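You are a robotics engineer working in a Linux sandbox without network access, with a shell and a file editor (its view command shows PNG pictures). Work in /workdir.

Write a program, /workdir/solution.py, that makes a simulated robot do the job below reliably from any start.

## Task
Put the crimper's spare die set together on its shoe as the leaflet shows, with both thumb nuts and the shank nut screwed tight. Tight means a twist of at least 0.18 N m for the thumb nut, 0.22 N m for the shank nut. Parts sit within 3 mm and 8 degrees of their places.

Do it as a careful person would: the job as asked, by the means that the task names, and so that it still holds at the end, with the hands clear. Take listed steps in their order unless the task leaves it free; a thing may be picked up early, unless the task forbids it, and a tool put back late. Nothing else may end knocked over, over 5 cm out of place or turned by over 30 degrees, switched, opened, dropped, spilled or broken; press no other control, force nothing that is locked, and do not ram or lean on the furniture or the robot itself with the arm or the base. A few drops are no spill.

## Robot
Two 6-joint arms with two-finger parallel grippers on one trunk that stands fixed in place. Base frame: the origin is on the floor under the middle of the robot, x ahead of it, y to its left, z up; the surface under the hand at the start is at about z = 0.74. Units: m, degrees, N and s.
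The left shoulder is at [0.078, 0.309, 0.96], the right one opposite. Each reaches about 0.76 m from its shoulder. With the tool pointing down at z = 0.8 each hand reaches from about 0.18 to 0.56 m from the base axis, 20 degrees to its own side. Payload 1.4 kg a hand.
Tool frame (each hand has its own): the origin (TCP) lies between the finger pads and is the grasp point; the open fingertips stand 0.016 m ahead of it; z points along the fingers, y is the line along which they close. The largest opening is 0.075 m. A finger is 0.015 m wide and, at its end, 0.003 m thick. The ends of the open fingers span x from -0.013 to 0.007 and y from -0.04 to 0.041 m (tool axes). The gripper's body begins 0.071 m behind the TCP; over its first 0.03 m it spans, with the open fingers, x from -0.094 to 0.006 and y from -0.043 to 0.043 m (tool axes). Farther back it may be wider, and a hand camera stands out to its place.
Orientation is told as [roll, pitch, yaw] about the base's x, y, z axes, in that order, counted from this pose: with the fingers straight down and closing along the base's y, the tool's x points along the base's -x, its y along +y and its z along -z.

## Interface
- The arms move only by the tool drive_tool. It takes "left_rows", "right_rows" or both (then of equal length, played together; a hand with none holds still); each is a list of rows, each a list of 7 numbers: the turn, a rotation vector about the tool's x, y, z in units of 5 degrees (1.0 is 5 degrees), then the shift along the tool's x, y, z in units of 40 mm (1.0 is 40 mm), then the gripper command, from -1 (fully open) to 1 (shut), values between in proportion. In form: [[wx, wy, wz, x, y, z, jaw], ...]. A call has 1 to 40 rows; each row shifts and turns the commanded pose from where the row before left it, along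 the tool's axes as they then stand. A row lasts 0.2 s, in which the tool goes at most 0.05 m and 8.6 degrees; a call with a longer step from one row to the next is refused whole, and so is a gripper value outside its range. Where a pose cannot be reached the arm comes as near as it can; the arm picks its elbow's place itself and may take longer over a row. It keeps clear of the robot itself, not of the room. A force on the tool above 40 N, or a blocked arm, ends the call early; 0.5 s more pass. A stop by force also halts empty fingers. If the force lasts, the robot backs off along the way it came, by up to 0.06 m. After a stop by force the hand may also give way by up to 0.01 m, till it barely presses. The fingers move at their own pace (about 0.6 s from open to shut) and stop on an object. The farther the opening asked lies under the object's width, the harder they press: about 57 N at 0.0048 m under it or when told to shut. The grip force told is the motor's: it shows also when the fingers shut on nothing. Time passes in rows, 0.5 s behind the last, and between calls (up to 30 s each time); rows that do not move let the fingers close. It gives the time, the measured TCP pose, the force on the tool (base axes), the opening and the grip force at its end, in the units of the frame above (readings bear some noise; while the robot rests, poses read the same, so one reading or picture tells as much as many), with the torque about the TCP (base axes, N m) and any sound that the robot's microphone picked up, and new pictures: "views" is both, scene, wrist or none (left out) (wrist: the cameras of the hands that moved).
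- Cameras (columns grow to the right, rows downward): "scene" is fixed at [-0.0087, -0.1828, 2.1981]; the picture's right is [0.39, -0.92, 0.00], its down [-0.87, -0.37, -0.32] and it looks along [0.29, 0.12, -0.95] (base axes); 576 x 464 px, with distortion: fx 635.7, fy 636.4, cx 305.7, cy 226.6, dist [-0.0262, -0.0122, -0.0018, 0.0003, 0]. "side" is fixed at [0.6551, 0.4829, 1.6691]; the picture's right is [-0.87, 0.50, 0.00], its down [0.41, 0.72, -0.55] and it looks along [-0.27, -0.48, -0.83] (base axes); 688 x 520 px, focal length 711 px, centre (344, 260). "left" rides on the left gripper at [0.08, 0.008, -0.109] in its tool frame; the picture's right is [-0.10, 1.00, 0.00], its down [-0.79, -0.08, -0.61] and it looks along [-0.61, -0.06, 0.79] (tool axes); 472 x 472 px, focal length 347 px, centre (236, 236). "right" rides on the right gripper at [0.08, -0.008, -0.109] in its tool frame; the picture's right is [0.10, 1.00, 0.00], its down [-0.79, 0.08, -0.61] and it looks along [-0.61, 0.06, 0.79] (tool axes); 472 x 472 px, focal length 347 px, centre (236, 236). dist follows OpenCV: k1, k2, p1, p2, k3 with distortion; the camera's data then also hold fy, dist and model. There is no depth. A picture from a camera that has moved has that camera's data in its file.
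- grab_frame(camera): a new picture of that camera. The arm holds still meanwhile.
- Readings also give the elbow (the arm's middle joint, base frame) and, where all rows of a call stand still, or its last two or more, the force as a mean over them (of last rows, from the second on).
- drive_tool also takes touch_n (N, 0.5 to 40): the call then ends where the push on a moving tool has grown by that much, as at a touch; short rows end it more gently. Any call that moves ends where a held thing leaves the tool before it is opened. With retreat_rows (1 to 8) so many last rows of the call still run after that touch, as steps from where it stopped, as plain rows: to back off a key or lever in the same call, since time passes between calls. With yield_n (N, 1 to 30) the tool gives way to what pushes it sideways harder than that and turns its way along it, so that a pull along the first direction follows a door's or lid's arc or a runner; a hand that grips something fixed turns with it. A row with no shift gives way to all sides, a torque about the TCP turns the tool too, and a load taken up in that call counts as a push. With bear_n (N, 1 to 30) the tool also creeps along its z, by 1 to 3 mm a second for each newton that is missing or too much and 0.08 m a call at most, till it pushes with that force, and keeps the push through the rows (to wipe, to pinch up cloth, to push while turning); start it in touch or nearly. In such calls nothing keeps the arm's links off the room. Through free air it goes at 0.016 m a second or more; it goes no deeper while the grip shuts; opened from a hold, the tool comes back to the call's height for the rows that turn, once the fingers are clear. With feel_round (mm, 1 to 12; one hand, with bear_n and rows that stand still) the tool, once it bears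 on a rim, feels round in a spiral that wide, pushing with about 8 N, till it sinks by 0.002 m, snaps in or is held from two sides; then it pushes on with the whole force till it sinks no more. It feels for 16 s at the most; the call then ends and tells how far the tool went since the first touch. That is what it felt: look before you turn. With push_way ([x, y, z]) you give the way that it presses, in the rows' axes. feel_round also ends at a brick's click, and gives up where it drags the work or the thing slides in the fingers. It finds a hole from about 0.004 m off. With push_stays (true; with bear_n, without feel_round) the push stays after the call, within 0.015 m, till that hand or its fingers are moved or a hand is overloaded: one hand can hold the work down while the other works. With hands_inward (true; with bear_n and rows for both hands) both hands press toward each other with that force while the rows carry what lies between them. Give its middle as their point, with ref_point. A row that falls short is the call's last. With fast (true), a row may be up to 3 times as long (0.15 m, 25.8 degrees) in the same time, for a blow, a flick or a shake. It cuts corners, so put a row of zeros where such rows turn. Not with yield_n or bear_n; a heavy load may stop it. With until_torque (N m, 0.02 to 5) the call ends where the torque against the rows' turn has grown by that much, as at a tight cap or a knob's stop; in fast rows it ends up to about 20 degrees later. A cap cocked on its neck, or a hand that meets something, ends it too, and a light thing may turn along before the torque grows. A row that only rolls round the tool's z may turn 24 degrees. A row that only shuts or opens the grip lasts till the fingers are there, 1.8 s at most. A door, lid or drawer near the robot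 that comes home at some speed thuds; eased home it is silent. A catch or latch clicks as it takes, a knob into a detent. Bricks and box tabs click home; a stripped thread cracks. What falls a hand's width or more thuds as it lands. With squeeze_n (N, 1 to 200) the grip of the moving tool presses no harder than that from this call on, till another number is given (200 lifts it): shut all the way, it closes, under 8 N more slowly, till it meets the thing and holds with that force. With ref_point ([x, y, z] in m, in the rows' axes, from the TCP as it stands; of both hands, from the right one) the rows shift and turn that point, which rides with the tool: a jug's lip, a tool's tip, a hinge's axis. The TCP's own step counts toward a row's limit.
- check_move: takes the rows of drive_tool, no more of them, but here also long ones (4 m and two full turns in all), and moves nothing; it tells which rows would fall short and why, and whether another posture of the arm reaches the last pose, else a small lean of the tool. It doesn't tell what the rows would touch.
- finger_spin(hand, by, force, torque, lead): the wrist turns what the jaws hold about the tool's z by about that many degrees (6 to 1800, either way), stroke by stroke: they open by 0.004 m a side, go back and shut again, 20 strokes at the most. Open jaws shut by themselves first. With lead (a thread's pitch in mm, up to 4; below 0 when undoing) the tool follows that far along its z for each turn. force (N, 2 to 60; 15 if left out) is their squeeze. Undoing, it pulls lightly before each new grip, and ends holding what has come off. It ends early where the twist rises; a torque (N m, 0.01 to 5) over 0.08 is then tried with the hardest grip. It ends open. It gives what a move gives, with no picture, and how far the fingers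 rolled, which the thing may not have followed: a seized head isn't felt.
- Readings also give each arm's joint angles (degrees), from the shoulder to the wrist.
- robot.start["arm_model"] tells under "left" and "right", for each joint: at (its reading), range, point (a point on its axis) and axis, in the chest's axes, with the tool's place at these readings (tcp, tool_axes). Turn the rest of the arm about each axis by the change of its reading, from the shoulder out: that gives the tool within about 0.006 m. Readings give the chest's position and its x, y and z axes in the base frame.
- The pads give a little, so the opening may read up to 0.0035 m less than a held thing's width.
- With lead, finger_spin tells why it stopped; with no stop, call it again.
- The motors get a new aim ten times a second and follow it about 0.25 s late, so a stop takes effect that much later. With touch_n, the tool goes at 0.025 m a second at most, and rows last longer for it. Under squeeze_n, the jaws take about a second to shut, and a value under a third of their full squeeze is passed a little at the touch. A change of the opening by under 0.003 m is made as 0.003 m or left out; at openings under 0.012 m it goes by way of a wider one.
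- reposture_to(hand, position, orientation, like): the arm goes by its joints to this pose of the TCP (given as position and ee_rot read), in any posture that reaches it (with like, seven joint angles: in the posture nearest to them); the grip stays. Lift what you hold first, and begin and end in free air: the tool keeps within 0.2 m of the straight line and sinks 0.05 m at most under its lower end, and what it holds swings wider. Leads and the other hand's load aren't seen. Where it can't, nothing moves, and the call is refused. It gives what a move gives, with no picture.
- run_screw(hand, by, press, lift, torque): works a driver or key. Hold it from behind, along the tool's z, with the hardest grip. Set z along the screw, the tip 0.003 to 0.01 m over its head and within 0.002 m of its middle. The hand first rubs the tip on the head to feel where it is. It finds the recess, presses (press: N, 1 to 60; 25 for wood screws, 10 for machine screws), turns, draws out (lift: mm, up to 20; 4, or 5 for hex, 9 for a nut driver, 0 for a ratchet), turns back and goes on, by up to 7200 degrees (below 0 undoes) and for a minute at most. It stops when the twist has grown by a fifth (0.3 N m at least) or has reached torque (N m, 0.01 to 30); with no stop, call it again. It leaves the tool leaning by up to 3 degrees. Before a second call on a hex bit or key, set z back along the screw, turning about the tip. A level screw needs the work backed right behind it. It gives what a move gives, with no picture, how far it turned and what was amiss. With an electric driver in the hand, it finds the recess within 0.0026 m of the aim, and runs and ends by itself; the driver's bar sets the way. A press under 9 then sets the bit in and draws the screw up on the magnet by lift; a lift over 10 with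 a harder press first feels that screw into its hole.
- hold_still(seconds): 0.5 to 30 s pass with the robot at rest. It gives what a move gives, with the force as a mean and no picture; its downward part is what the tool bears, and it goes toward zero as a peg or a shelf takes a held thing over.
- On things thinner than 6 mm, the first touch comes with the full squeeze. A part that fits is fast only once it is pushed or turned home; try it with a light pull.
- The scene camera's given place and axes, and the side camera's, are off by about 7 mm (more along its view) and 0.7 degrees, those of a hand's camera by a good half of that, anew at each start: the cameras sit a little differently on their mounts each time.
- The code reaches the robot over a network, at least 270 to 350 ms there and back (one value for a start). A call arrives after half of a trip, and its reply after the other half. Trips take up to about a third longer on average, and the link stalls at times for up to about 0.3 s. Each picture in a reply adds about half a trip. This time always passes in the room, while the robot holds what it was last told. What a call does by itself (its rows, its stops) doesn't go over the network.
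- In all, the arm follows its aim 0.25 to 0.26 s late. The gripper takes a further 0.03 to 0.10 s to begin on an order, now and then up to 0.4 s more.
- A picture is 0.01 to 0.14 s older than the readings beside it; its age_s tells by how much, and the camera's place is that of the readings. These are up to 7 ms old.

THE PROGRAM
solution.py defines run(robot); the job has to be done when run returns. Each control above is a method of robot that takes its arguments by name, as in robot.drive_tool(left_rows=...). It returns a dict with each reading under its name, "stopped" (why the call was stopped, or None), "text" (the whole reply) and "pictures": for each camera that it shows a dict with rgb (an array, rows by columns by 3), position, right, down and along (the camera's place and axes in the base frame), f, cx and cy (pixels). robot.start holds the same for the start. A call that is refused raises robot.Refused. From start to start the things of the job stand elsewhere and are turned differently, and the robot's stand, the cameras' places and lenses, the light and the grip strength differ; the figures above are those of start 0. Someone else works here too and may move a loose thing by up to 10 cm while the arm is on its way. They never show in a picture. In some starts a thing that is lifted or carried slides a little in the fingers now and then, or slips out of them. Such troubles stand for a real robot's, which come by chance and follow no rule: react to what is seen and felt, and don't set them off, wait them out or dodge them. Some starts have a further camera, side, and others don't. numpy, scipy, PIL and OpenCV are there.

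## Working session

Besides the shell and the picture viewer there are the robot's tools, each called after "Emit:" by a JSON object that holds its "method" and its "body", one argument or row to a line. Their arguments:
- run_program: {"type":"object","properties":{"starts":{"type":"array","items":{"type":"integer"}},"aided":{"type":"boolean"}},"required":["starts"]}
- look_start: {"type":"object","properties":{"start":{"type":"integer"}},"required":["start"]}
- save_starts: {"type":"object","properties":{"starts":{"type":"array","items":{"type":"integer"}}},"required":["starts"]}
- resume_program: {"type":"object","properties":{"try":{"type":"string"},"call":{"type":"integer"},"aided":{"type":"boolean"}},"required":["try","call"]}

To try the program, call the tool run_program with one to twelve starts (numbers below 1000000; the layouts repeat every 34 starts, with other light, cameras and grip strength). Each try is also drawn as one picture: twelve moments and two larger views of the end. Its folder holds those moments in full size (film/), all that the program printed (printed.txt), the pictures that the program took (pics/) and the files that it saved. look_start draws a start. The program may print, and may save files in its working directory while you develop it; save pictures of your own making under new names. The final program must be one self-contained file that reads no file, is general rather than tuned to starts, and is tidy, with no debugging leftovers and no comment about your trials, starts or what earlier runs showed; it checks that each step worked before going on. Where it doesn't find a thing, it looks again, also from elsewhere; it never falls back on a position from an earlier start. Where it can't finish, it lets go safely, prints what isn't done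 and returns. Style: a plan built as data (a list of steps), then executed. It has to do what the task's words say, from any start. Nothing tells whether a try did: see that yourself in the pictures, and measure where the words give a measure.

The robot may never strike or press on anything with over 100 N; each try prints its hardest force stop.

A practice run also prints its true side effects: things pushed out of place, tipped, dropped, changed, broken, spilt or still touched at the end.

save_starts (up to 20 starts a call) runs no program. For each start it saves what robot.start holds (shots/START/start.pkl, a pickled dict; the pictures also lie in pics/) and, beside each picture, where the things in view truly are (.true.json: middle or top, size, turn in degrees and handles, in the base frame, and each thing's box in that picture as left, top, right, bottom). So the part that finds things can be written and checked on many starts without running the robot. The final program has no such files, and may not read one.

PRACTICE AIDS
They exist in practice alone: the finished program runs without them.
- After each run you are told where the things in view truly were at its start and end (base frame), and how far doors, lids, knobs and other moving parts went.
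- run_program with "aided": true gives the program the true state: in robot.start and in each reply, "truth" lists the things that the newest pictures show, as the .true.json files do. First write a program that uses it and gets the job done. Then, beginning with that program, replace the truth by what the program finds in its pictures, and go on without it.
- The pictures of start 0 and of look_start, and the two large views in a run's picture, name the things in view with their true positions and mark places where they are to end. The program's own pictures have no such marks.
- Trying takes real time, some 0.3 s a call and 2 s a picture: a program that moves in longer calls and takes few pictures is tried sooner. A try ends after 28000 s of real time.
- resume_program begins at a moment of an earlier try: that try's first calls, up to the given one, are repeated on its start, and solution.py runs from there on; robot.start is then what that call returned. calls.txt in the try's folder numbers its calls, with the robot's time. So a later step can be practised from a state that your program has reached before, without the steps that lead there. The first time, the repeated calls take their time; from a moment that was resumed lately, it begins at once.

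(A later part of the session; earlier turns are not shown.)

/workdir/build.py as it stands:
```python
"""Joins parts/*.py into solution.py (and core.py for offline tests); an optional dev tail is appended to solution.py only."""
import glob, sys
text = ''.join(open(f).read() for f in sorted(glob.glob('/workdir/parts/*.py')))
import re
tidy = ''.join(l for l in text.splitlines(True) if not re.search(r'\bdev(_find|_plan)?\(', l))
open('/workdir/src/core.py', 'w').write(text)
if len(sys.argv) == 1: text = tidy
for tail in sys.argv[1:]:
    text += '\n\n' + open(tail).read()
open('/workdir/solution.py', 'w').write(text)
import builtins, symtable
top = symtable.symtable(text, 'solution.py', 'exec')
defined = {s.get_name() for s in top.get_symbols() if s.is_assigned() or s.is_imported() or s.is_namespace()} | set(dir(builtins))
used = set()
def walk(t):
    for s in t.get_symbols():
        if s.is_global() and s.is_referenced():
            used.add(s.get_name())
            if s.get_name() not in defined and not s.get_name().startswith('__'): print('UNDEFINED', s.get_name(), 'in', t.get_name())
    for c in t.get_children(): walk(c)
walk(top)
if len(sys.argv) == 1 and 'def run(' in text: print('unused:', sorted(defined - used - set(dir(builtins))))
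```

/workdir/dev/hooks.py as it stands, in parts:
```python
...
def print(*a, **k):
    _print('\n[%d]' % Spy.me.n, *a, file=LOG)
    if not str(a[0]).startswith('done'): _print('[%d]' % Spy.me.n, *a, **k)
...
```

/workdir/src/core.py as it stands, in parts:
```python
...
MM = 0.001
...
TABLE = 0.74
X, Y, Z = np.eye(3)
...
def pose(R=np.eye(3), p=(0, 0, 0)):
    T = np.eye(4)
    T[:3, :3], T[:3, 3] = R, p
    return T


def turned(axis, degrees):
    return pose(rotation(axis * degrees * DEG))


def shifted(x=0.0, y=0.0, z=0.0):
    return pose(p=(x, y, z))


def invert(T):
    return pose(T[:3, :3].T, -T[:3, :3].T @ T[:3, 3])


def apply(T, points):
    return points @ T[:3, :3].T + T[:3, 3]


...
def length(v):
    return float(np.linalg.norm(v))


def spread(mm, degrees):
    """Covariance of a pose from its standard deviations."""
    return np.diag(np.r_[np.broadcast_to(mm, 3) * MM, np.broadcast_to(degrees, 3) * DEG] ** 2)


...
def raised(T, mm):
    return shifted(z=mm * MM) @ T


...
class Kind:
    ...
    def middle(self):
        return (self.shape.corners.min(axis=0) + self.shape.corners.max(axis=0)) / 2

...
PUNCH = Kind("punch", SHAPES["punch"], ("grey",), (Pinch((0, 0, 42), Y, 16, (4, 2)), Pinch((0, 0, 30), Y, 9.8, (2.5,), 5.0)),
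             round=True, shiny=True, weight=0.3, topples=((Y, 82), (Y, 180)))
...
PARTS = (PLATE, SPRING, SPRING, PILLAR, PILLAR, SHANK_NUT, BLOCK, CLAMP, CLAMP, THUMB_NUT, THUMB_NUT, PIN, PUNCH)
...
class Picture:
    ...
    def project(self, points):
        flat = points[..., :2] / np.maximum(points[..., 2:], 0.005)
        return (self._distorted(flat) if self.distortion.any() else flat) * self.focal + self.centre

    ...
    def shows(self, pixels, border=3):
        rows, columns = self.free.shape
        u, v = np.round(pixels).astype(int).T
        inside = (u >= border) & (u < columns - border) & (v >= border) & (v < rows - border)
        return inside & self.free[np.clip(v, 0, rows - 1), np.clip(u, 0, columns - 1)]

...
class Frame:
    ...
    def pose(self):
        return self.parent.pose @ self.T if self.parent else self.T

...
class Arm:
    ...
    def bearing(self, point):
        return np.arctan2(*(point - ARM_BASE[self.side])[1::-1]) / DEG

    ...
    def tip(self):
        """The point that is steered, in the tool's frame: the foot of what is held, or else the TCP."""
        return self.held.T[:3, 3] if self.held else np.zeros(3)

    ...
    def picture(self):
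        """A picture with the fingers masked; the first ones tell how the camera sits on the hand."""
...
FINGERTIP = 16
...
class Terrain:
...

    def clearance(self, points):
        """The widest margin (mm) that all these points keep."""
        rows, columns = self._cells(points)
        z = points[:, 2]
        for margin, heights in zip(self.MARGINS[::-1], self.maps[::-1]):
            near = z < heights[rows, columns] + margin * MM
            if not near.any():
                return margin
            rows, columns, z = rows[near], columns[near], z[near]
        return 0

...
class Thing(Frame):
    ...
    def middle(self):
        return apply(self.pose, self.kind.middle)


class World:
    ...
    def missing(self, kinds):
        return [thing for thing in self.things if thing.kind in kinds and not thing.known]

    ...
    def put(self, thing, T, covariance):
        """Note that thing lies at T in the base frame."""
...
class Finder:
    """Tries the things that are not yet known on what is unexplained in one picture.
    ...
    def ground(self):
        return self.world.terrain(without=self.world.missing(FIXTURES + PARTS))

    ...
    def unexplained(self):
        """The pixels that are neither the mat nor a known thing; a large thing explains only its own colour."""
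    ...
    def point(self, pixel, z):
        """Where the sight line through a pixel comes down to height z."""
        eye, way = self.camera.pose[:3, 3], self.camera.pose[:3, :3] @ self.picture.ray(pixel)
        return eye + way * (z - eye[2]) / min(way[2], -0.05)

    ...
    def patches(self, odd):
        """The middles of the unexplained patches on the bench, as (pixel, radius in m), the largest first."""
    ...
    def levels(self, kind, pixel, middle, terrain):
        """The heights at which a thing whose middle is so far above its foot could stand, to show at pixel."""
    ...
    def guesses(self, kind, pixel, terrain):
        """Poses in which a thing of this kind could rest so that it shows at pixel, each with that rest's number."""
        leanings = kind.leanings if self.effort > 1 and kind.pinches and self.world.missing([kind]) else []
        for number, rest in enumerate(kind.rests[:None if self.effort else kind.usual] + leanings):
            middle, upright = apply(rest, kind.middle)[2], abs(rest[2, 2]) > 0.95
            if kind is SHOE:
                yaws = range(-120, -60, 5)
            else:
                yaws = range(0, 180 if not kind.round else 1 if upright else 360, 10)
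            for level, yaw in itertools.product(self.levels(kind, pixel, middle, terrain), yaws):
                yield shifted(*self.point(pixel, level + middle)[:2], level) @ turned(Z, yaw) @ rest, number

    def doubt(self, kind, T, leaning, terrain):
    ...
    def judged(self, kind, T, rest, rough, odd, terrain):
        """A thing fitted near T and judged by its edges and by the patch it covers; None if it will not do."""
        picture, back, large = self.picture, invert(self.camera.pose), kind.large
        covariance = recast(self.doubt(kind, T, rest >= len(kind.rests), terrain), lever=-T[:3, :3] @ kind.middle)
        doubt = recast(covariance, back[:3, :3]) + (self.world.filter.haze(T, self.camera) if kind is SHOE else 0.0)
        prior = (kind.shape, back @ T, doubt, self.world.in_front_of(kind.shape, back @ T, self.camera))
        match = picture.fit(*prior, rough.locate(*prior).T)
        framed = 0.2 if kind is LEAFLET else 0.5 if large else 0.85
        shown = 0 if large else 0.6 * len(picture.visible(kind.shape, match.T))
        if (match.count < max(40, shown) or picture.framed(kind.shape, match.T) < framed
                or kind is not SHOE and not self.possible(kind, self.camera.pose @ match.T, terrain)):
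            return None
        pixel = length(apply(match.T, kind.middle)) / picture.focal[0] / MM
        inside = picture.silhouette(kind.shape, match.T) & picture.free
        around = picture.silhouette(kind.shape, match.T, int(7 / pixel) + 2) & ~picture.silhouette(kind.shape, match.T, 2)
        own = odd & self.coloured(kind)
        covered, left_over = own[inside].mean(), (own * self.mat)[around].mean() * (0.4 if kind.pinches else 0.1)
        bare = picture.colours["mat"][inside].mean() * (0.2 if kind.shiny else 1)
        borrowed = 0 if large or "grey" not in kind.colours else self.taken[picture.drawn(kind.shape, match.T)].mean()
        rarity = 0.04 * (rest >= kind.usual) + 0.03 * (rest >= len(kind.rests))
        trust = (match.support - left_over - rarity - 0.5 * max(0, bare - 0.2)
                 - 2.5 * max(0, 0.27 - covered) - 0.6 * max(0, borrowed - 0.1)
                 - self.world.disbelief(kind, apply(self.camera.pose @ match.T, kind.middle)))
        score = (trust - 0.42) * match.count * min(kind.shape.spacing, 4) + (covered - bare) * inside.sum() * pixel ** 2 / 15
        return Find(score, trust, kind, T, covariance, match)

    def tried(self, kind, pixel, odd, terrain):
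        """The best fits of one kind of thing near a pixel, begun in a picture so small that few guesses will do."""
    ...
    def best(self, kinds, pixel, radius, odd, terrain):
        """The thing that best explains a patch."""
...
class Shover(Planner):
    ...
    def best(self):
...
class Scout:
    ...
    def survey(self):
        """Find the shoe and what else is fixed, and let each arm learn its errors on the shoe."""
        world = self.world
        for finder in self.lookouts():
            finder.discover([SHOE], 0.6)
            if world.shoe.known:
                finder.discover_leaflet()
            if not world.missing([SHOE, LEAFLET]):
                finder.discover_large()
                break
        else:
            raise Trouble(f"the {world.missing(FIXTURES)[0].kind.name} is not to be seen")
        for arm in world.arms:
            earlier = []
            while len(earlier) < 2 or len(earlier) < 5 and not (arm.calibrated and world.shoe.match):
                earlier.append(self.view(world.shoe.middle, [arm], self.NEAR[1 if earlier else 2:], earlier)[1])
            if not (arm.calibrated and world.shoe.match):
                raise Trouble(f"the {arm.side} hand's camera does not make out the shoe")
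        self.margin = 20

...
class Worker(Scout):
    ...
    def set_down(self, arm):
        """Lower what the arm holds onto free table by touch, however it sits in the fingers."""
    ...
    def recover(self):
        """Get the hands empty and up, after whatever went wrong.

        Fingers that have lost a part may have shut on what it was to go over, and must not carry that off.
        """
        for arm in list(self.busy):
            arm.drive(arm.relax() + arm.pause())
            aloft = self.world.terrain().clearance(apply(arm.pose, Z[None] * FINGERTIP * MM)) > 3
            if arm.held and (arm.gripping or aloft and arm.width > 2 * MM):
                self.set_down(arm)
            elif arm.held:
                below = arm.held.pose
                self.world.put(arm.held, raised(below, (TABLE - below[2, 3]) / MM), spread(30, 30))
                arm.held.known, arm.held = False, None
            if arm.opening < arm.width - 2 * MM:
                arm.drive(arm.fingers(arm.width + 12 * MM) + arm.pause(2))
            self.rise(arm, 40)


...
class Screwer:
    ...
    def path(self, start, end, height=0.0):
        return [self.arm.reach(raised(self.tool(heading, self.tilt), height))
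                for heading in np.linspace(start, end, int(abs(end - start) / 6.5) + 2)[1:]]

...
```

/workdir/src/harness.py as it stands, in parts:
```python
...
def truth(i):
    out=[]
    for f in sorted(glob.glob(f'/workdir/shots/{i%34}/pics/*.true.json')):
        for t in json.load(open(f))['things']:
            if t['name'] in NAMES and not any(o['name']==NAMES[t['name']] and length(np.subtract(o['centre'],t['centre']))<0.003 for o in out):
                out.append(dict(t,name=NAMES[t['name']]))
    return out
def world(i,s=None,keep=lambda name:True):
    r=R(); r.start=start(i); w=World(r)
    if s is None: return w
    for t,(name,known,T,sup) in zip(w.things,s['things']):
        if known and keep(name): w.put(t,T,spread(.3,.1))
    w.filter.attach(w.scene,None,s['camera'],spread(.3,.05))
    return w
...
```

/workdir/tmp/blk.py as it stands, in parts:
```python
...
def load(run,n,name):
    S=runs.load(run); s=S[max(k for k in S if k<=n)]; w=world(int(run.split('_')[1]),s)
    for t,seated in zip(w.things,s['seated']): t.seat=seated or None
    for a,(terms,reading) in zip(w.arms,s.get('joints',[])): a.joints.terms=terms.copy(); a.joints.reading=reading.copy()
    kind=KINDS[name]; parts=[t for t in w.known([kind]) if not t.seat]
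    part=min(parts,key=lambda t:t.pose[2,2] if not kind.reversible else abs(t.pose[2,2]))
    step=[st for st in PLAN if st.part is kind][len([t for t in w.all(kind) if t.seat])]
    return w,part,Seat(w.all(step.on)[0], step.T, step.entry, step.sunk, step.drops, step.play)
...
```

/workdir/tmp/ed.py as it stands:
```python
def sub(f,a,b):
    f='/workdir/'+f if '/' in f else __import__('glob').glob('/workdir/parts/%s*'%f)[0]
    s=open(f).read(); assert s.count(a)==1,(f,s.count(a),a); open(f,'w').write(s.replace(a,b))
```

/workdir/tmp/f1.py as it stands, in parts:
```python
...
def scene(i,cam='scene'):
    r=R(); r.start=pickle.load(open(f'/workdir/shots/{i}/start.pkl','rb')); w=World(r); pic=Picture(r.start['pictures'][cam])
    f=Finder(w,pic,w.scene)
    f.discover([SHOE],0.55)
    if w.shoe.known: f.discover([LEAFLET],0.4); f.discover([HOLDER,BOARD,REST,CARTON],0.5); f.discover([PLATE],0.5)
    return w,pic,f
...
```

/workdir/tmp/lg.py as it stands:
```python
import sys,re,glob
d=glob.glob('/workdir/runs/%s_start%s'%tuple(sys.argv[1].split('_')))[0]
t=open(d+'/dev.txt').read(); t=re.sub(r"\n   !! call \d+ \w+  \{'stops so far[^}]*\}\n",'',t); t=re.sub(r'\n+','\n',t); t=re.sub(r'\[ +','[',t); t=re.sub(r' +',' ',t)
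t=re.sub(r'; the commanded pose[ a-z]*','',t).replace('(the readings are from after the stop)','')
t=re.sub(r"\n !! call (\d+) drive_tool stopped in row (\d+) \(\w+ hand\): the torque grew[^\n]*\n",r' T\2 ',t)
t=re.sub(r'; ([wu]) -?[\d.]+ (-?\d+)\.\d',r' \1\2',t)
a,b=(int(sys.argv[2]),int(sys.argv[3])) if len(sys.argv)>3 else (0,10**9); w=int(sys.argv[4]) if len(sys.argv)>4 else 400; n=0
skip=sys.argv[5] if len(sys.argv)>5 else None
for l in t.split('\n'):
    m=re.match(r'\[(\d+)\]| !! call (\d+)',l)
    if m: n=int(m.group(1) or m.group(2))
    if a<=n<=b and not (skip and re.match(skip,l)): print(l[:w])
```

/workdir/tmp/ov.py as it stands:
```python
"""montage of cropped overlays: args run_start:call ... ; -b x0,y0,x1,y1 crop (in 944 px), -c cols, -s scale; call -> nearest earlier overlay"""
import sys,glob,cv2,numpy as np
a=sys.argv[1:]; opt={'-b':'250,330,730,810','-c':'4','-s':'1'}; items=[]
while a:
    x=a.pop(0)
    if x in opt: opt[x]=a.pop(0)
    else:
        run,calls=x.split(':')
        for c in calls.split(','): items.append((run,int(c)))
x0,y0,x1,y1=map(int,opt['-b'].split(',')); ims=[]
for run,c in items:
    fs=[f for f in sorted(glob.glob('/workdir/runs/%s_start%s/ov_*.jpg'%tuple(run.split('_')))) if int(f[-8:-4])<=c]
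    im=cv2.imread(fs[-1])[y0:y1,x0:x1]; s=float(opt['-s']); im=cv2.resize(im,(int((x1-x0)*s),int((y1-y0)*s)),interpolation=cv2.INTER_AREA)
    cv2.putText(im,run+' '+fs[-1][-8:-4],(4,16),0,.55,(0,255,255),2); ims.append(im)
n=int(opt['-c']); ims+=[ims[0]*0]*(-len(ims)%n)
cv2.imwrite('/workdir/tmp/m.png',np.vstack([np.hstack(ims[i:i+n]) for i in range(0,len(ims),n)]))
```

```bash
cd /workdir && cat parts/30_pictures.py parts/40_estimate.py | sed -n 1,370p
```

```text
# ------------------------------------------------------------------ pictures

def halve(image):
    even = image[:image.shape[0] // 2 * 2, :image.shape[1] // 2 * 2].astype(np.float32)
    return cv2.resize(even, None, fx=0.5, fy=0.5, interpolation=cv2.INTER_AREA)


@dataclass
class Match:
    """A shape fitted to a picture: its pose before the camera and what the edges tell about it."""
    T: np.ndarray
    information: np.ndarray = field(default_factory=lambda: np.zeros((6, 6)))
    pull: np.ndarray = field(default_factory=lambda: np.zeros(6))
    support: float = 0.0
    count: int = 0


class Picture:
    """One picture.  All poses here are in its camera's frame."""

    EDGE_NOISE, EDGE_BIAS = 0.7, 0.3
    MAT = np.array([-0.77, 0.06])
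    TINTS = (("mat", (-0.7, 0.05)), ("grey", (-0.05, 0.06)), ("blue", (-0.45, 0.55)), ("blue", (-0.8, 0.38)),
             ("red", (0.9, 0.0)), ("wood", (0.2, -0.26)), ("yellow", (0.1, -0.62)), ("yellow", (0.3, -1.2)))

    def __init__(self, shot):
        self.rgb = shot["rgb"]
        self.image = cv2.GaussianBlur(self.rgb.astype(np.float32), (0, 0), 0.6)
        self.focal = np.array([shot["f"], shot.get("fy", shot["f"])])
        self.centre = np.array([shot["cx"], shot["cy"]]) - 0.5
        self.distortion = np.array(shot.get("dist", np.zeros(5)), float)
        self.free = np.ones(self.rgb.shape[:2], bool)

    @cached_property
    def halved(self):
        (f, fy), (cx, cy) = self.focal / 2, (self.centre + 0.5) / 2
        picture = Picture(dict(rgb=halve(self.rgb), f=f, fy=fy, cx=cx, cy=cy, dist=self.distortion))
        picture.free = halve(self.free) > 0.9
        return picture

    def suited(self, shape, T):
        """This picture, made so coarse that the knurls or coils of a shape at T do not pass for its edges."""
        distance = max(length(apply(T, shape.corners.mean(axis=0))), 0.1)
        return self.halved.suited(shape, T) if shape.roughness * MM * self.focal[0] > 1.4 * distance else self

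    @cached_property
    def tint(self):
        """How much redder and bluer than green each pixel is, less the colour cast that shows on the mat."""
        level = np.log(cv2.GaussianBlur(self.rgb.astype(np.float32), (0, 0), 0.8) + 6)
        tint = level[..., ::2] - level[..., 1:2]
        some, mat = tint[::4, ::4].reshape(-1, 2), self.MAT
        for _ in range(5):
            mat = np.median([*some[np.linalg.norm(some - mat, axis=1) < 0.25], *[self.MAT] * 200], axis=0)
        return tint - 0.9 * (mat - self.MAT)

    @cached_property
    def colours(self):
        """A mask for each colour."""
        nearest = np.linalg.norm(self.tint[:, :, None] - np.array([tint for _, tint in self.TINTS]), axis=3).argmin(axis=2)
        names = np.array([name for name, _ in self.TINTS])
        return {name: (names == name)[nearest] for name in set(names)}

    def _distorted(self, flat):
        k1, k2, p1, p2, k3 = self.distortion
        x, y = flat[..., 0], flat[..., 1]
        r = np.minimum(x * x + y * y, 1)
        gain = 1 + r * (k1 + r * (k2 + r * k3))
        return np.stack([x * gain + 2 * p1 * x * y + p2 * (r + 2 * x * x),
                         y * gain + 2 * p2 * x * y + p1 * (r + 2 * y * y)], axis=-1)

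    def project(self, points):
        flat = points[..., :2] / np.maximum(points[..., 2:], 0.005)
        return (self._distorted(flat) if self.distortion.any() else flat) * self.focal + self.centre

    def ray(self, pixel):
        flat = (np.asarray(pixel) - self.centre) / self.focal
        return np.r_[2 * flat - self._distorted(flat), 1]

    def shows(self, pixels, border=3):
        rows, columns = self.free.shape
        u, v = np.round(pixels).astype(int).T
        inside = (u >= border) & (u < columns - border) & (v >= border) & (v < rows - border)
        return inside & self.free[np.clip(v, 0, rows - 1), np.clip(u, 0, columns - 1)]

    def silhouette(self, shape, T, grown=0):
        mask = np.zeros(self.free.shape, np.uint8)
        for solid in shape.solids:
            corners = apply(T, solid.corners)
            if corners[:, 2].max() > 0.02:
                pixels = np.clip(self.project(corners), -4000, 4000)
                cv2.fillConvexPoly(mask, cv2.convexHull(np.round(pixels * 4).astype(np.int32)), 1, shift=2)
        if grown:
            disc = cv2.getStructuringElement(cv2.MORPH_ELLIPSE, (2 * abs(grown) + 1,) * 2)
            mask = cv2.dilate(mask, disc) if grown > 0 else cv2.erode(mask, disc)
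        return mask > 0

    def _traced(self, outline, T):
        """Places, pixels and pixel normals of an outline's points, and which of them can be used."""
        points = apply(T, outline[:, :3])
        pixels = self.project(points)
        along = self.project(points + outline[:, 3:6] @ T[:3, :3].T * 1e-4) - pixels
        size = np.linalg.norm(along, axis=1) + 1e-12
        usable = self.shows(pixels) & (points[:, 2] > 0.02) & (size * points[:, 2] > 0.25e-4 * self.focal[0])
        return points, pixels, np.c_[-along[:, 1], along[:, 0]] / size[:, None], usable

    def visible(self, shape, T, others=()):
        outline = shape.outline(invert(T)[:3, 3])
        outline = outline[self._traced(outline, T)[3]]
        for other, U in others:
            back = invert(U)
            outline = outline[~other.hides(back[:3, 3], apply(back @ T, outline[:, :3]), -0.3 * MM)]
        return outline

    def drawn(self, shape, T):
        """The pixels along a shape's edges."""
        outline, mask = self.visible(shape, T), np.zeros(self.free.shape, np.uint8)
        ends = outline[:, None, :3] + outline[:, None, 3:6] * [[-0.5], [0.5]] * shape.spacing * MM
        cv2.polylines(mask, list(np.round(self.project(apply(T, ends))).astype(np.int32)), False, 1, 3)
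        return mask > 0

    def framed(self, shape, T):
        """The share of a shape's outline that is neither outside the picture nor behind the fingers."""
        points = apply(T, shape.outline(invert(T)[:3, 3])[:, :3])
        return np.mean(self.shows(self.project(points)) & (points[:, 2] > 0.02)) if len(points) else 0.0

    def _nearest_edges(self, pixels, normals, blur):
        """Distance along each normal to the likeliest edge, and how clear and how parallel that edge is."""
        offsets = np.arange(-int(2 * blur + 2), int(2 * blur + 2) + 0.1, 0.5)
        lines = pixels[:, None] + offsets[:, None] * normals[:, None]
        along = 1.2 * np.c_[normals[:, 1], -normals[:, 0]][:, None]
        left, middle, right = (cv2.remap(self.image, (lines + k * along).astype(np.float32), None, cv2.INTER_CUBIC,
                                         borderMode=cv2.BORDER_REPLICATE) for k in (-1, 0, 1))
        profile = (left + middle + right) / 3
        slope = np.linalg.norm(profile[:, 2:] - profile[:, :-2], axis=2)
        before, here, after = slope[:, :-2], slope[:, 1:-1], slope[:, 2:]
        worth = ((here >= before) & (here > after)) * here / (here + 12) * np.exp(-0.5 * (offsets[2:-2] / blur) ** 2)
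        best = np.arange(len(pixels)), worth.argmax(axis=1)
        a, b, c = before[best], here[best], after[best]
        fraction = np.clip(0.25 * (a - c) / np.minimum(a - 2 * b + c, -1e-6), -0.25, 0.25)
        grain = 6 + 0.15 * profile[:, 2:-2][best].mean(axis=1)
        askew = 0.5 * ((left - right)[:, 2:-2][best] ** 2).sum(axis=1)
        return offsets[2:-2][best[1]] + fraction, (worth[best] > 0) * b * b / (b * b + grain + askew)

    def fit(self, shape, expected, covariance, others=(), start=None, blurs=(3, 2, 2, 1.2, 1, 1)):
        """Pull the shape onto the picture's edges, held back by what was expected."""
        T = expected if start is None else start
        stiffness = np.linalg.inv(covariance + spread(0.01, 0.01))
        for turn, blur in enumerate(blurs):
            if turn % 3 == 0:
                outline = self.visible(shape, T, others)
                if len(outline) < 10:
                    return Match(T)
                members = outline[:, 6, None] == np.unique(outline[:, 6])
            points, pixels, normals, usable = self._traced(outline, T)
            offsets, trust = self._nearest_edges(pixels, normals, blur)
            scaled = normals * self.focal
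            push = np.c_[scaled, -(scaled * points[:, :2]).sum(axis=1) / points[:, 2]] / points[:, 2:]
            J = np.c_[push, np.cross(points - T[:3, 3], push), offsets]
            back, step = stiffness @ gap(expected, T), np.zeros(6)
            for _ in range(3):
                misses = offsets - J[:, :6] @ step
                weights = trust * usable / (1 + (misses / (0.6 * blur)) ** 2) ** 2 / self.EDGE_NOISE ** 2
                weighted = J * weights[:, None]
                shared = members.T @ weighted
                normal = J.T @ weighted - shared.T @ (shared / (weights @ members + self.EDGE_BIAS ** -2)[:, None])
                step = np.linalg.solve(normal[:6, :6] + stiffness, normal[:6, 6] + back)
            T = nudge(T, step)
        support = np.mean(trust * np.exp(-0.5 * ((offsets - J[:, :6] @ step) / 0.7) ** 2)) / shape.clarity
        return Match(T, normal[:6, :6], normal[:6, 6] - normal[:6, :6] @ step, support, len(outline))

    @cached_property
    def edge_maps(self):
        """For eight directions, how clearly each pixel lies on an edge across that direction."""
        gx, gy = (cv2.Sobel(self.image, -1, *order) / 8 for order in ((1, 0), (0, 1)))
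        xx, xy, yy = (gx * gx).sum(axis=2), (gx * gy).sum(axis=2), (gy * gy).sum(axis=2)
        power = xx + yy + 1e-6
        strength = np.sqrt(power) / (np.sqrt(power) + 6) * self.free
        maps = []
        for angle in np.arange(8) * np.pi / 8:
            c, s = np.cos(angle), np.sin(angle)
            share = (c * c * xx + 2 * c * s * xy + s * s * yy) / power
            maps.append(cv2.GaussianBlur((strength * (share ** 4 - 0.25)).astype(np.float32), (0, 0), 1.3))
        return maps

    def slide(self, shape, T, reach, others=(), reward=None):
        """Slide the shape over the picture by up to reach pixels; gives the best agreement and its pose.

        Its edges count, and if reward is given, also what that map holds for the pixels it covers.
        """
        outline = self.visible(shape, T, others)
        if len(outline) < 10:
            return 0.0, T
        points, pixels, normals, _ = self._traced(outline, T)
        directions = np.round(np.arctan2(normals[:, 1], normals[:, 0]) * 8 / np.pi) % 8
        marks = list(dict.fromkeys(map(tuple, np.c_[np.round(pixels) - reach, directions].astype(int).tolist())))
        some, size = marks[::1 + len(marks) // 120], 2 * reach + 1
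        total = np.zeros((size, size), np.float32)
        for u, v, direction in some:
            patch = self.edge_maps[direction][max(v, 0):v + size, max(u, 0):u + size]
            total[max(-v, 0):, max(-u, 0):][:patch.shape[0], :patch.shape[1]] += patch
        total *= len(marks) ** 0.5 / len(some)
        cover = self.silhouette(shape, T).astype(np.uint8) if reward is not None else None
        if cover is not None and cover.any():
            u, v, width, height = cv2.boundingRect(cover)
            total += cv2.matchTemplate(np.pad(reward, reach)[v:v + height + 2 * reach, u:u + width + 2 * reach],
                                       cover[v:v + height, u:u + width].astype(np.float32), cv2.TM_CCORR)
        moved = np.array(np.unravel_index(total.argmax(), total.shape))[::-1] - reach
        old = points.mean(axis=0)
        new = old + np.r_[moved / self.focal * old[2], 0]
        return total.max(), pose(rotation(np.cross(old, new) / length(old) / length(new))) @ T

    def locate(self, shape, expected, covariance, others=()):
        """Fit the shape, trying it in many poses first where it is only roughly known."""
        distance = max(expected[2, 3], 0.08)
        reach = 3 * np.sqrt(np.linalg.eigvalsh(covariance[:2, :2])[-1]) * self.focal[0] / distance
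        size = np.abs(shape.samples[:, :3]).max() * self.focal[0] / distance
        warp = size * (np.sqrt(np.trace(covariance[3:, 3:])) + np.sqrt(covariance[2, 2]) / distance)
        starts = [expected]
        if reach > 4 or warp > 3:
            steps = CHANCE.multivariate_normal(np.zeros(6), covariance, int(min(40, 2 * warp)))
            steps[:, :2] = steps[:, 2:3] * expected[:2, 3] / distance
            tried = [self.slide(shape, nudge(expected, step), int(min(reach + 2, 100)), others)
                     for step in [np.zeros(6), *steps]]
            starts += [T for _, T in sorted(tried, key=lambda entry: -entry[0])[:3]]
        matches = [self.fit(shape, expected, covariance, others, start) for start in starts]
        return max(matches, key=lambda match: match.support * match.count ** 0.5)


# ------------------------------------------------------------------ the filter

STATES = 180


class Frame:
    """A pose relative to a parent, whose error is six of the filter's states."""

    size = 6

    def __init__(self):
        self.parent, self.T, self.states = None, np.eye(4), None

    def placed(self):
        """The pose in the base frame, and the twist that each state gives it."""
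        above, J = self.parent.placed() if self.parent else (np.eye(4), np.zeros((6, STATES)))
        T, R = above @ self.T, above[:3, :3]
        J[:, self.states] = np.block([[R, skew(T[:3, 3]) @ R], [np.zeros((3, 3)), R]])
        return T, J

    @property
    def pose(self):
        return self.parent.pose @ self.T if self.parent else self.T

    def correct(self, step):
        self.T = nudge(self.T, step)


class Joints:
    """An arm's tool frame.  Each joint's reading is off by an offset, a slope, backlash and a drift."""

    size = 24
    MIDDLE = np.array([0, 30, 90, 50, 0, 0]) * DEG
    OFFSET = np.array([1.5, 1.8, 2.2, 2.8, 2.8, 2.8]) * DEG
    SLOPE = np.array([0.025, 0.02, 0.02, 0.025, 0.025, 0.006])
    BACKLASH = np.array([0.17, 0.02, 0.0, 0.02, 0.08, 0.1]) * DEG
    DRIFT = np.array([0.12, 0.18, 0.2, 0.3, 0.3, 0.3]) * DEG
    DRIFT_TRAVEL = 60 * DEG
    PRIOR = np.diag(np.r_[OFFSET, SLOPE, np.full(6, 0.08 * DEG), DRIFT] ** 2)

    def __init__(self, side, reading):
        self.side, self.reading, self.heading, self.states = side, reading, np.zeros(6), None
        self.terms = np.array([np.zeros(6), np.zeros(6), self.BACKLASH, np.zeros(6)])

    def _weights(self, q, heading):
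        drift = np.exp(-length(q - self.reading) / self.DRIFT_TRAVEL)
        return np.array([np.ones(6), q - self.MIDDLE, -heading, np.full(6, drift)])

    def true(self, reading, heading):
        """The true angles at this reading, with the joints last moved the ways of heading."""
        return reading + (self._weights(reading, heading) * self.terms).sum(axis=0)

    def reading_for(self, q, heading=np.zeros(6)):
        rough = q - self.terms[0] - self.terms[1] * (q - self.MIDDLE)
        return rough + q - self.true(rough, heading)

    @property
    def q(self):
        return self.true(self.reading, self.heading)

    @property
    def pose(self):
        return forward(self.side, self.q)

    def placed(self):
        T, points, axes = chain(self.side, self.q)
        J = np.zeros((6, STATES))
        J[:, self.states] = (np.tile(np.c_[np.cross(points, axes), axes].T, 4)
                             * self._weights(self.reading, self.heading).ravel())
        return T, J

    def correct(self, step):
        self.terms += step.reshape(4, 6)


class Filter:
    """A Kalman filter over the errors of all frames."""

    def __init__(self):
        self.frames, self.P = [], np.zeros((STATES, STATES))

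    def add(self, frame, covariance=0.0):
        first = sum(other.size for other in self.frames)
        frame.states = slice(first, first + frame.size)
        self.P[frame.states, frame.states] = covariance
        self.frames.append(frame)
        return frame

    def attach(self, frame, parent, T, covariance):
        """Start afresh on a frame, at T in its parent's frame."""
        frame.parent, frame.T = parent, T
        self.P[frame.states] = self.P[:, frame.states] = 0
        self.P[frame.states, frame.states] = covariance

    def loosen(self, frame, covariance):
        self.P[frame.states, frame.states] += covariance

    def moved(self, joints, reading):
        """Take a new reading of an arm; the farther it went, the less is known of its drift."""
        kept = np.exp(-length(reading - joints.reading) / joints.DRIFT_TRAVEL)
        drift = slice(joints.states.stop - 6, joints.states.stop)
        joints.reading = reading
        joints.terms[3] *= kept
        self.P[drift] *= kept
        self.P[:, drift] *= kept
        self.P[drift, drift] += np.diag((1 - kept ** 2) * joints.DRIFT ** 2 + (0.04 * DEG) ** 2)

    @staticmethod
    def _relative(T, J, viewer):
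        V, K = viewer.placed()
        H = J - K
        H[:3] -= skew(T[:3, 3]) @ H[3:]
        return invert(V) @ T, twice(V[:3, :3].T) @ H

    def expect(self, frame, viewer):
        """Where frame should be as seen from viewer, and the covariance of that."""
        T, H = self._relative(*frame.placed(), viewer)
        return T, H @ self.P @ H.T

    def haze(self, T, viewer):
        """The covariance with which viewer sees an exact pose of the base frame."""
        H = self._relative(T, 0.0, viewer)[1]
        return H @ self.P @ H.T

    def update(self, frame, camera, match):
        total = np.zeros(STATES)
        for _ in range(3):
            T, H = self._relative(*frame.placed(), camera)
            gain = self.P @ H.T @ np.linalg.inv(np.eye(6) + match.information @ H @ self.P @ H.T)
            step = gain @ (match.pull + match.information @ (gap(match.T, T) + H @ total)) - total
            total += step
            for each in self.frames:
                each.correct(step[each.states])
        self.P -= gain @ match.information @ H @ self.P
        self.P = (self.P + self.P.T) / 2
```

```bash
cd /workdir && python tmp/zoom.py "thumb nut" 0.375,-0.192,0.75 047_371:22,471,477,481,491,545 && cat tmp/zoom.py | head -30; cat src/harness.py; sed -n 1,215p parts/20_shapes.py | grep -n -i -A6 '"board"\|"thumb nut"'
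```

```text
"""zoom on a thing of a kind (the loose/unknown one nearest to a place) : kind x,y,z run:calls ... ; raw above, overlay below"""
import sys; sys.path.insert(0,'/workdir/src')
from harness import *
kind=KINDS[sys.argv[1]]; tiles=[]; N=260
for a in sys.argv[2:]:
    if ':' not in a: place=np.array(list(map(float,a.split(',')))); continue
    run,calls=a.split(':'); S=runs.load(run)
    for c in map(int,calls.split(',')):
        s=S[max(k for k in S if k<=c)]; p=runs.picture(s); back=invert(s['camera'])
        T=min((T for name,known,T,sup in s['things'] if name==kind.name),key=lambda T:length(apply(T,kind.middle)-place))
        mid=apply(back,place); u,v=p.project(mid); r=max(2.2*kind.radius,0.03)*p.focal[0]/mid[2]; k=N/2/r
        M=np.array([[-k,0,N/2+k*u],[0,-k,N/2+k*v]]); im=cv2.warpAffine(p.rgb,M,(N,N),flags=cv2.INTER_CUBIC); ov=im.copy()
        for x,y in p.project(apply(back@T,p.visible(kind.shape,back@T)[:,:3]))@M[:,:2].T+M[:,2]: cv2.circle(ov,(int(round(x)),int(round(y))),1,(255,0,0),-1)
        cv2.putText(im,'%s %d'%(run,s['n']),(3,14),0,.5,(255,255,0),1); tiles.append(np.vstack([im,ov]))
tiles+=[tiles[0]*0]*(-len(tiles)%6)
cv2.imwrite('/workdir/tmp/m.png',np.vstack([np.hstack(tiles[i:i+6]) for i in range(0,len(tiles),6)])[...,::-1])
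import sys, pickle, json, glob, time
sys.path.insert(0,'/workdir/src')
import core, runs, show
from core import *
core.dev=core.dev_find=lambda *a,**k:None
NAMES={'die block':'die block','die clamp':'clamp','guide pillar':'pillar','die spring':'spring','strip stop pin':'stop pin','punch plate':'punch plate','curling punch':'punch','thumb nut':'thumb nut','shank nut':'shank nut','pin holder':'holder','die parts board':'board','plate rest':'rest','box of die springs':'carton','leaflet':'leaflet'}
class R: pass
_starts={}
def start(i):
    i%=34
    if i not in _starts: _starts[i]=pickle.load(open(f'/workdir/shots/{i}/start.pkl','rb'))
    return _starts[i]
def truth(i):
    out=[]
    for f in sorted(glob.glob(f'/workdir/shots/{i%34}/pics/*.true.json')):
        for t in json.load(open(f))['things']:
            if t['name'] in NAMES and not any(o['name']==NAMES[t['name']] and length(np.subtract(o['centre'],t['centre']))<0.003 for o in out):
                out.append(dict(t,name=NAMES[t['name']]))
    return out
def world(i,s=None,keep=lambda name:True):
    r=R(); r.start=start(i); w=World(r)
    if s is None: return w
    for t,(name,known,T,sup) in zip(w.things,s['things']):
        if known and keep(name): w.put(t,T,spread(.3,.1))
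    w.filter.attach(w.scene,None,s['camera'],spread(.3,.05))
    return w
RUNS19=[1,4,5,6,8,13,21,22,27,29,31,33]
KINDS={k.name:k for k in FIXTURES+PARTS}
_al={}
def aligned(i,run='019'):
    """truth moved into the run's own frame (rigid fit on board, holder)"""
    if (i,run) not in _al:
        S=runs.load('%s_%d'%(run,i)); s=S[max(S)]; tr=truth(i); A=[];B=[]
        for name,known,T,sup in s['things']:
            ts=[t for t in tr if t['name']==name]
            if known and ts and name in('board','holder','rest'): A.append(ts[0]['centre'][:2]); B.append(T[:2,3])
        A,B=np.array(A),np.array(B); a,b=A-A.mean(0),B-B.mean(0)
        th=np.arctan2((a[:,0]*b[:,1]-a[:,1]*b[:,0]).sum(),(a*b).sum()+1e-9); Rm=rotation(Z*th)[:2,:2]
        _al[i,run]=[dict(t,centre=[*(Rm@(t['centre'][:2]-A.mean(0))+B.mean(0)),t['centre'][2]]) for t in tr]
    return _al[i,run]
_W={}
def layout(i):
    """the world of a layout as a survey found it (tmp/worlds.pkl)"""
    if not _W: _W.update(pickle.load(open('/workdir/tmp/worlds.pkl','rb')))
    r=R(); r.start=start(i); f=Fitter(r); w=f.world; f.margin=20
    for t,(name,known,T) in zip(w.things,_W[i%34]):
        if known: w.put(t,T,spread(.3,.1))
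    return f,w
200:    "board": Shape(4).box((-105, 105), (-75, 75), (0, 8)),
201-    "rest": rest_shape(),
202-    "carton": Shape(5).box((-70, 70), (-50, 50), (0, 60)),
203-    "die block": block_shape(),
204-    "clamp": Shape(1.5).box((-18, 18), (-14, 14), (0, 10)).hole(3.3, 0.8, 10).hole(3.3, -0.8, 0),
205:    "thumb nut": Shape(1.5, 0.92).lathe((8, 0), (8, 4)).lathe((8, 4), (12.3, 5.5), (12.3, 13.4), (11.8, 14))
206-                                 .ring(3.6, 0).ring(3.2, 14),
207-    "stop pin": Shape(1, 0.95).lathe((2.8, 0), (4, 1.2), (4, 13)).lathe((7, 13), (7, 26), (6.1, 27)),
208-    "pillar": Shape(2).lathe((6, 0), (8, 2.5), (8, 90.5), (6, 93)),
209-    "spring": Shape(1.5, 0.93, roughness=1.5).lathe((12.8, 2), (12.8, 43)).ring(9, 2).ring(9, 43),
210-    "punch plate": plate_shape(),
211-    "punch": Shape(1.2, 0.82).lathe((2.8, 0), (2.8, 10)).lathe((2.8, 10), (4.9, 14), (4.9, 37))
```

View /workdir/tmp/m.png

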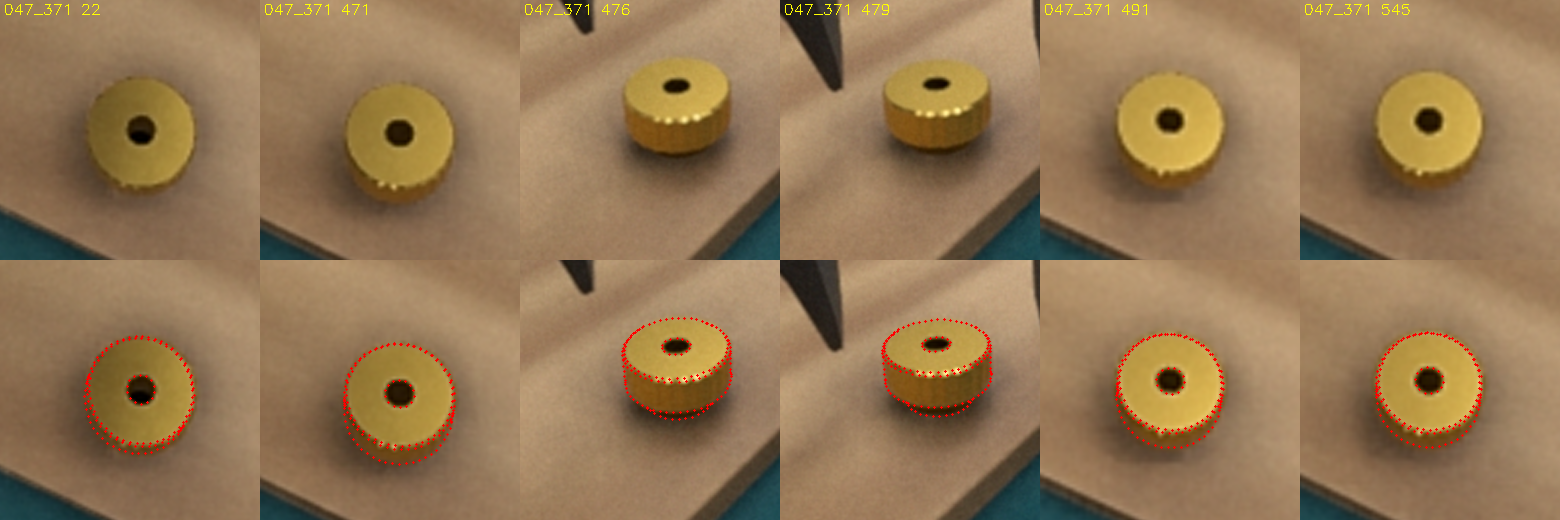

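```bash
cd /workdir && python - <<'E'
import sys; sys.path.insert(0,'src')
from harness import *
for t in truth(371): print(t['name'], t['centre'])
S=runs.load('047_371')
P=np.array([t['centre'] for t in truth(371) if t['name']=='punch'][0])
for n in sorted(S):
    if n>172: break
    s=S[n]
    if s['side']=='scene': continue
    p=runs.picture(s); m=apply(invert(s['camera']),P); px=p.project(m)
    if p.shows(px[None])[0] and m[2]>0: print(n,s['side'],px.round(),round(length(m),3))
E
python tmp/lg.py 047_363 625 660 300
```

```text
die block [0.355, -0.352, 0.751]
clamp [0.292, -0.153, 0.745]
pillar [0.54, 0.378, 0.794]
spring [0.34, 0.103, 0.762]
clamp [0.576, 0.022, 0.745]
pillar [0.542, 0.288, 0.794]
spring [0.295, 0.323, 0.762]
stop pin [0.355, 0.038, 0.753]
punch plate [0.512, -0.371, 0.758]
punch [0.709, 0.348, 0.763]
thumb nut [0.667, -0.214, 0.747]
thumb nut [0.372, -0.195, 0.755]
shank nut [0.324, -0.083, 0.757]
holder [0.501, 0.332, 0.754]
board [0.422, -0.195, 0.744]
rest [0.551, -0.247, 0.747]
12 right [249. 312.] 0.595
31 left [284. 228.] 0.401
35 left [236. 117.] 0.294
37 left [176. 232.] 0.399
43 right [304. 324.] 0.631
52 left [247. 117.] 0.292
67 left [230. 124.] 0.302
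93 left [329. 289.] 0.367
95 left [208. 203.] 0.382
97 left [149. 106.] 0.288
105 left [293. 189.] 0.357
107 left [280.  99.] 0.274
115 left [436. 152.] 0.38
130 right [442. 264.] 0.599
[637] place direct cost 3.5 drop 6 width 32.8 slid [0.8 0.1 0.6 0.2 -0.2 -0.2]; 
[641] t=1476 DROP shank nut [0.48 0.02 0.88] width 14.7; 
[641] shank nut tight on the boss: the left arm stopped: the held thing was let fall
 !! call 643 drive_tool stopped in row 17 (left hand): the force on the tool passed its limit at 45 N (the reading {}
[643] shank nut tight on the boss: the left arm stopped: stopped in row 17 (left hand): the force on the tool passed its limit at 45 N 
 !! call 645 drive_tool stopped in row 9 (left hand): the force on the tool passed its limit at 43 N (the readings {}
[645] shank nut tight on the boss: the left arm stopped: stopped in row 9 (left hand): the force on the tool passed its limit at 43 N 
[657] FOUND shank nut 0.80/0.80 at [0.48, 0.017, 0.846] tilt 0 (at); sits 2.6 3.6 0.2; sits 2.6 3.6 0.2; 
[657] done: shank nut tight on the boss
```

```bash
cd /workdir && python tmp/ov.py 047_371:35,52,97,107 -c 4 -s 0.42 && cp tmp/m.png tmp/m1.png; python tmp/zoom.py punch 0.709,0.348,0.763 047_371:35,52,67,97,107,95; cp tmp/m.png tmp/m2.png; python tmp/fn.py 0 punch 047_371:35,52,67,107; python tmp/fn.py 1 punch 047_371:35,52,67,107
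```

```text
047_371 35 2s *punch 0.53/0.53 [0.713 0.348 0.764] t0; *punch 0.53/0.53 [0.713 0.348 0.764] t0
047_371 52 2s *punch 0.62/0.62 [0.708 0.349 0.764] t0
047_371 67 2s *punch 0.64/0.64 [0.707 0.347 0.763] t0
047_371 107 1s *punch 0.64/0.64 [0.71  0.345 0.764] t0
047_371 35 6s pillar 0.34/0.38 [0.844 0.394 0.748] t87; pillar 0.35/0.39 [0.84  0.41  0.749] t96
047_371 52 3s pillar 0.35/0.39 [0.837 0.412 0.748] t95
047_371 67 6s pillar 0.37/0.41 [0.834 0.339 0.748] t93; pillar 0.38/0.42 [0.833 0.344 0.748] t93
047_371 107 3s pillar 0.40/0.44 [0.84  0.332 0.748] t94
```

View /workdir/tmp/m1.png

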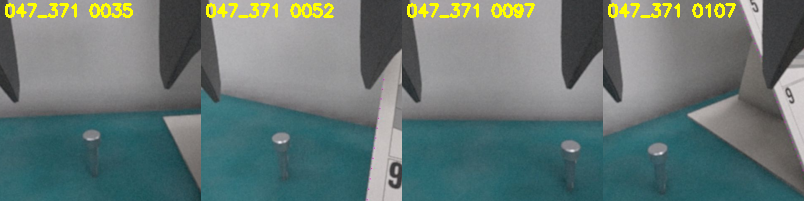

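```bash
cd /workdir && cat > tmp/dbg.py <<'E'
import sys; sys.path.insert(0,'/workdir/src')
from harness import *
S=runs.load('047_371'); s=S[52]; p=runs.picture(s)
for effort in (0,1):
    w=world(371,s); f=Finder(w,p,w.scene,effort)
    odd,terrain=f.unexplained(),f.ground()
    for pixel,radius in f.patches(odd):
        P=f.point(pixel,TABLE+.02)
        if length(P[:2]-(0.709,0.348))<.06:
            print(effort,pixel,radius,P.round(3), list(f.levels(PUNCH,pixel,.02,terrain)))
            for k in (PUNCH,):
                for x in f.tried(k,pixel,odd,terrain):
                    print('   ',x and (k.name,round(x.score,1),round(x.trust,2),x.match.count,apply(w.scene.pose@x.match.T,k.middle).round(3)))
            b=f.best(PARTS,pixel,radius,odd,terrain); print('  best',b and (b.kind.name,b.score,b.trust))
E
python tmp/dbg.py
```

```text
0 [250 139] 0.00924139655787474 [0.738 0.369 0.76 ] [0.7400000095367432]
    ('punch', np.float64(65.9), np.float64(0.62), 191, array([0.708, 0.349, 0.764]))
  best ('punch', np.float64(65.47120792982848), np.float64(0.6158037331503368))
1 [250 139] 0.00924139655787474 [0.738 0.369 0.76 ] [0.7400000095367432]
    ('punch', np.float64(65.4), np.float64(0.62), 191, array([0.708, 0.349, 0.764]))
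    ('punch', np.float64(-21.1), np.float64(0.25), 172, array([0.775, 0.397, 0.746]))
    ('punch', np.float64(-20.8), np.float64(0.25), 169, array([0.776, 0.395, 0.746]))
    ('punch', np.float64(-27.8), np.float64(0.23), 198, array([0.751, 0.378, 0.764]))
  best ('pillar', np.float64(89.12370987318748), np.float64(0.34944474345508353))
```

```bash
cd /workdir && cat tmp/ed.py && python - <<'E'
import sys; sys.path.insert(0,'tmp')
from ed import sub
sub('55','''    def clearance(self, points):''','''    def bearing(self, shape, T):
        """T, raised to the surface if the shape would be sunk a little in the ground all round."""
        corners = apply(T, shape.corners)
        sunk = (self.height(corners, 2).min() - corners[:, 2].min()) / MM
        return raised(T, sunk) if 0 < sunk < 12 else T

    def clearance(self, points):''')
sub('65','''                yield shifted(*self.point(pixel, level + middle)[:2], level) @ turned(Z, yaw) @ rest, number
''','''                T = shifted(*self.point(pixel, level + middle)[:2], level) @ turned(Z, yaw) @ rest
                yield terrain.bearing(kind.shape, T) if kind.pinches else T, number
''')
sub('65','''        score = (trust - 0.42) * match.count * min(kind.shape.spacing, 4) + (covered - bare) * inside.sum() * pixel ** 2 / 15
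''','''        area = ((own * self.mat)[inside].mean() - bare) * inside.sum() * pixel ** 2
        score = (trust - 0.42) * match.count * min(kind.shape.spacing, 4) + area / 15
''')
sub('78','''        world = self.world
        yield from [(part.kind, part.pose) for part in world.missing(PARTS) if part.seen]
''','''        world = self.world
        ground = world.terrain(without=world.missing(PARTS))
        yield from [(part.kind, ground.bearing(part.shape, part.pose)) for part in world.missing(PARTS) if part.seen]
''')
sub('80','''            aloft = self.world.terrain().clearance(apply(arm.pose, Z[None] * FINGERTIP * MM)) > 3
            if arm.held and (arm.gripping or aloft and arm.width > 2 * MM):
                self.set_down(arm)
            elif arm.held:
                below = arm.held.pose
                self.world.put(arm.held, raised(below, (TABLE - below[2, 3]) / MM), spread(30, 30))
                arm.held.known, arm.held = False, None
''','''            part, tip = arm.held, apply(arm.pose, Z[None] * FINGERTIP * MM)
            height = tip[0, 2] - self.world.terrain().height(tip, 5)[0]
            if part and (arm.gripping or arm.width > 2 * MM and height > 2 * part.kind.middle[2]):
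                self.set_down(arm)
            elif part:
                self.world.put(part, raised(part.pose, (TABLE - part.pose[2, 3]) / MM), spread(30, 30))
                part.known, arm.held = False, None
''')
E
grep -n "def bearing" parts/*.py; python build.py dev/hooks.py; python - <<'E'
import sys; sys.path.insert(0,'/workdir/src')
from harness import *
for k in dict.fromkeys(PARTS): print(k.name,k.middle*1000,k.radius*1000)
E
python tmp/fn.py 1 punch 047_371:35,52,67,107;  python tmp/fn.py 0 "thumb nut" 047_371:22,471,491; ls tmp/*.py src/*.py
```

```text
def sub(f,a,b):
    f='/workdir/'+f if '/' in f else __import__('glob').glob('/workdir/parts/%s*'%f)[0]
    s=open(f).read(); assert s.count(a)==1,(f,s.count(a),a); open(f,'w').write(s.replace(a,b))
parts/50_arm.py:61:    def bearing(self, point):
parts/55_terrain.py:72:    def bearing(self, shape, T):
punch plate [ 0.  0. 10.] 98.56977224281286
spring [ 0.   0.  22.5] 24.167953988701655
pillar [ 0.   0.  46.5] 46.88549882426335
shank nut [ 0.   0.  21.5] 26.68126683649036
die block [ 0.   0.  11.5] 29.261749776799064
clamp [0. 0. 5.] 23.345235059857504
thumb nut [0. 0. 7.] 13.865424623862049
stop pin [ 0.   0.  13.5] 14.814182393908885
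punch [ 0.   0.  23.5] 24.578242410717653
047_371 35 6s *punch 0.53/0.53 [0.713 0.348 0.764] t0; *punch 0.53/0.53 [0.713 0.348 0.764] t0
047_371 52 4s *punch 0.62/0.62 [0.708 0.349 0.764] t0
047_371 67 3s *punch 0.64/0.64 [0.707 0.347 0.763] t0
047_371 107 3s *punch 0.63/0.63 [0.71  0.345 0.764] t0
047_371 22 4s *thumb nut 0.76/0.76 [ 0.373 -0.195  0.755] t0
047_371 471 1s *thumb nut 0.76/0.76 [ 0.37  -0.196  0.755] t0
047_371 491 1s *thumb nut 0.81/0.81 [ 0.372 -0.193  0.755] t0
src/bundle.py
src/core.py
src/dims.py
src/exp1.py
src/harness.py
src/kin.py
src/runs.py
src/show.py
src/vis.py
tmp/b1.py
tmp/b2.py
tmp/b3.py
tmp/blk.py
tmp/c1.py
tmp/c2.py
tmp/c3.py
tmp/cases.py
tmp/chains.py
tmp/col2.py
tmp/crop.py
tmp/d1.py
tmp/d10.py
tmp/d11.py
tmp/d2.py
tmp/d3.py
tmp/d4.py
tmp/d5.py
tmp/d6.py
tmp/d7.py
tmp/d8.py
tmp/d9.py
tmp/dbg.py
tmp/e1.py
tmp/e2.py
tmp/e3.py
tmp/ed.py
tmp/f1.py
tmp/f2.py
tmp/f3.py
tmp/fb.py
tmp/fn.py
tmp/fr.py
tmp/fr2.py
tmp/g1.py
tmp/g2.py
tmp/g3.py
tmp/h1.py
tmp/h2.py
tmp/h3.py
tmp/k.py
tmp/lf.py
tmp/lf2.py
tmp/lg.py
tmp/mont.py
tmp/mv.py
tmp/nutflip.py
tmp/ov.py
tmp/p1.py
tmp/p2.py
tmp/p3.py
tmp/p4.py
tmp/p5.py
tmp/s1.py
tmp/s2.py
tmp/s3.py
tmp/s4.py
tmp/shv.py
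tmp/solution_tidy_043.py
tmp/st.py
tmp/sum.py
tmp/t1.py
tmp/tab.py
tmp/tn.py
tmp/tn2.py
tmp/tn3.py
tmp/top.py
tmp/w1.py
tmp/w2.py
tmp/w234.py
tmp/wb.py
tmp/wb2.py
tmp/z.py
tmp/zoom.py
```

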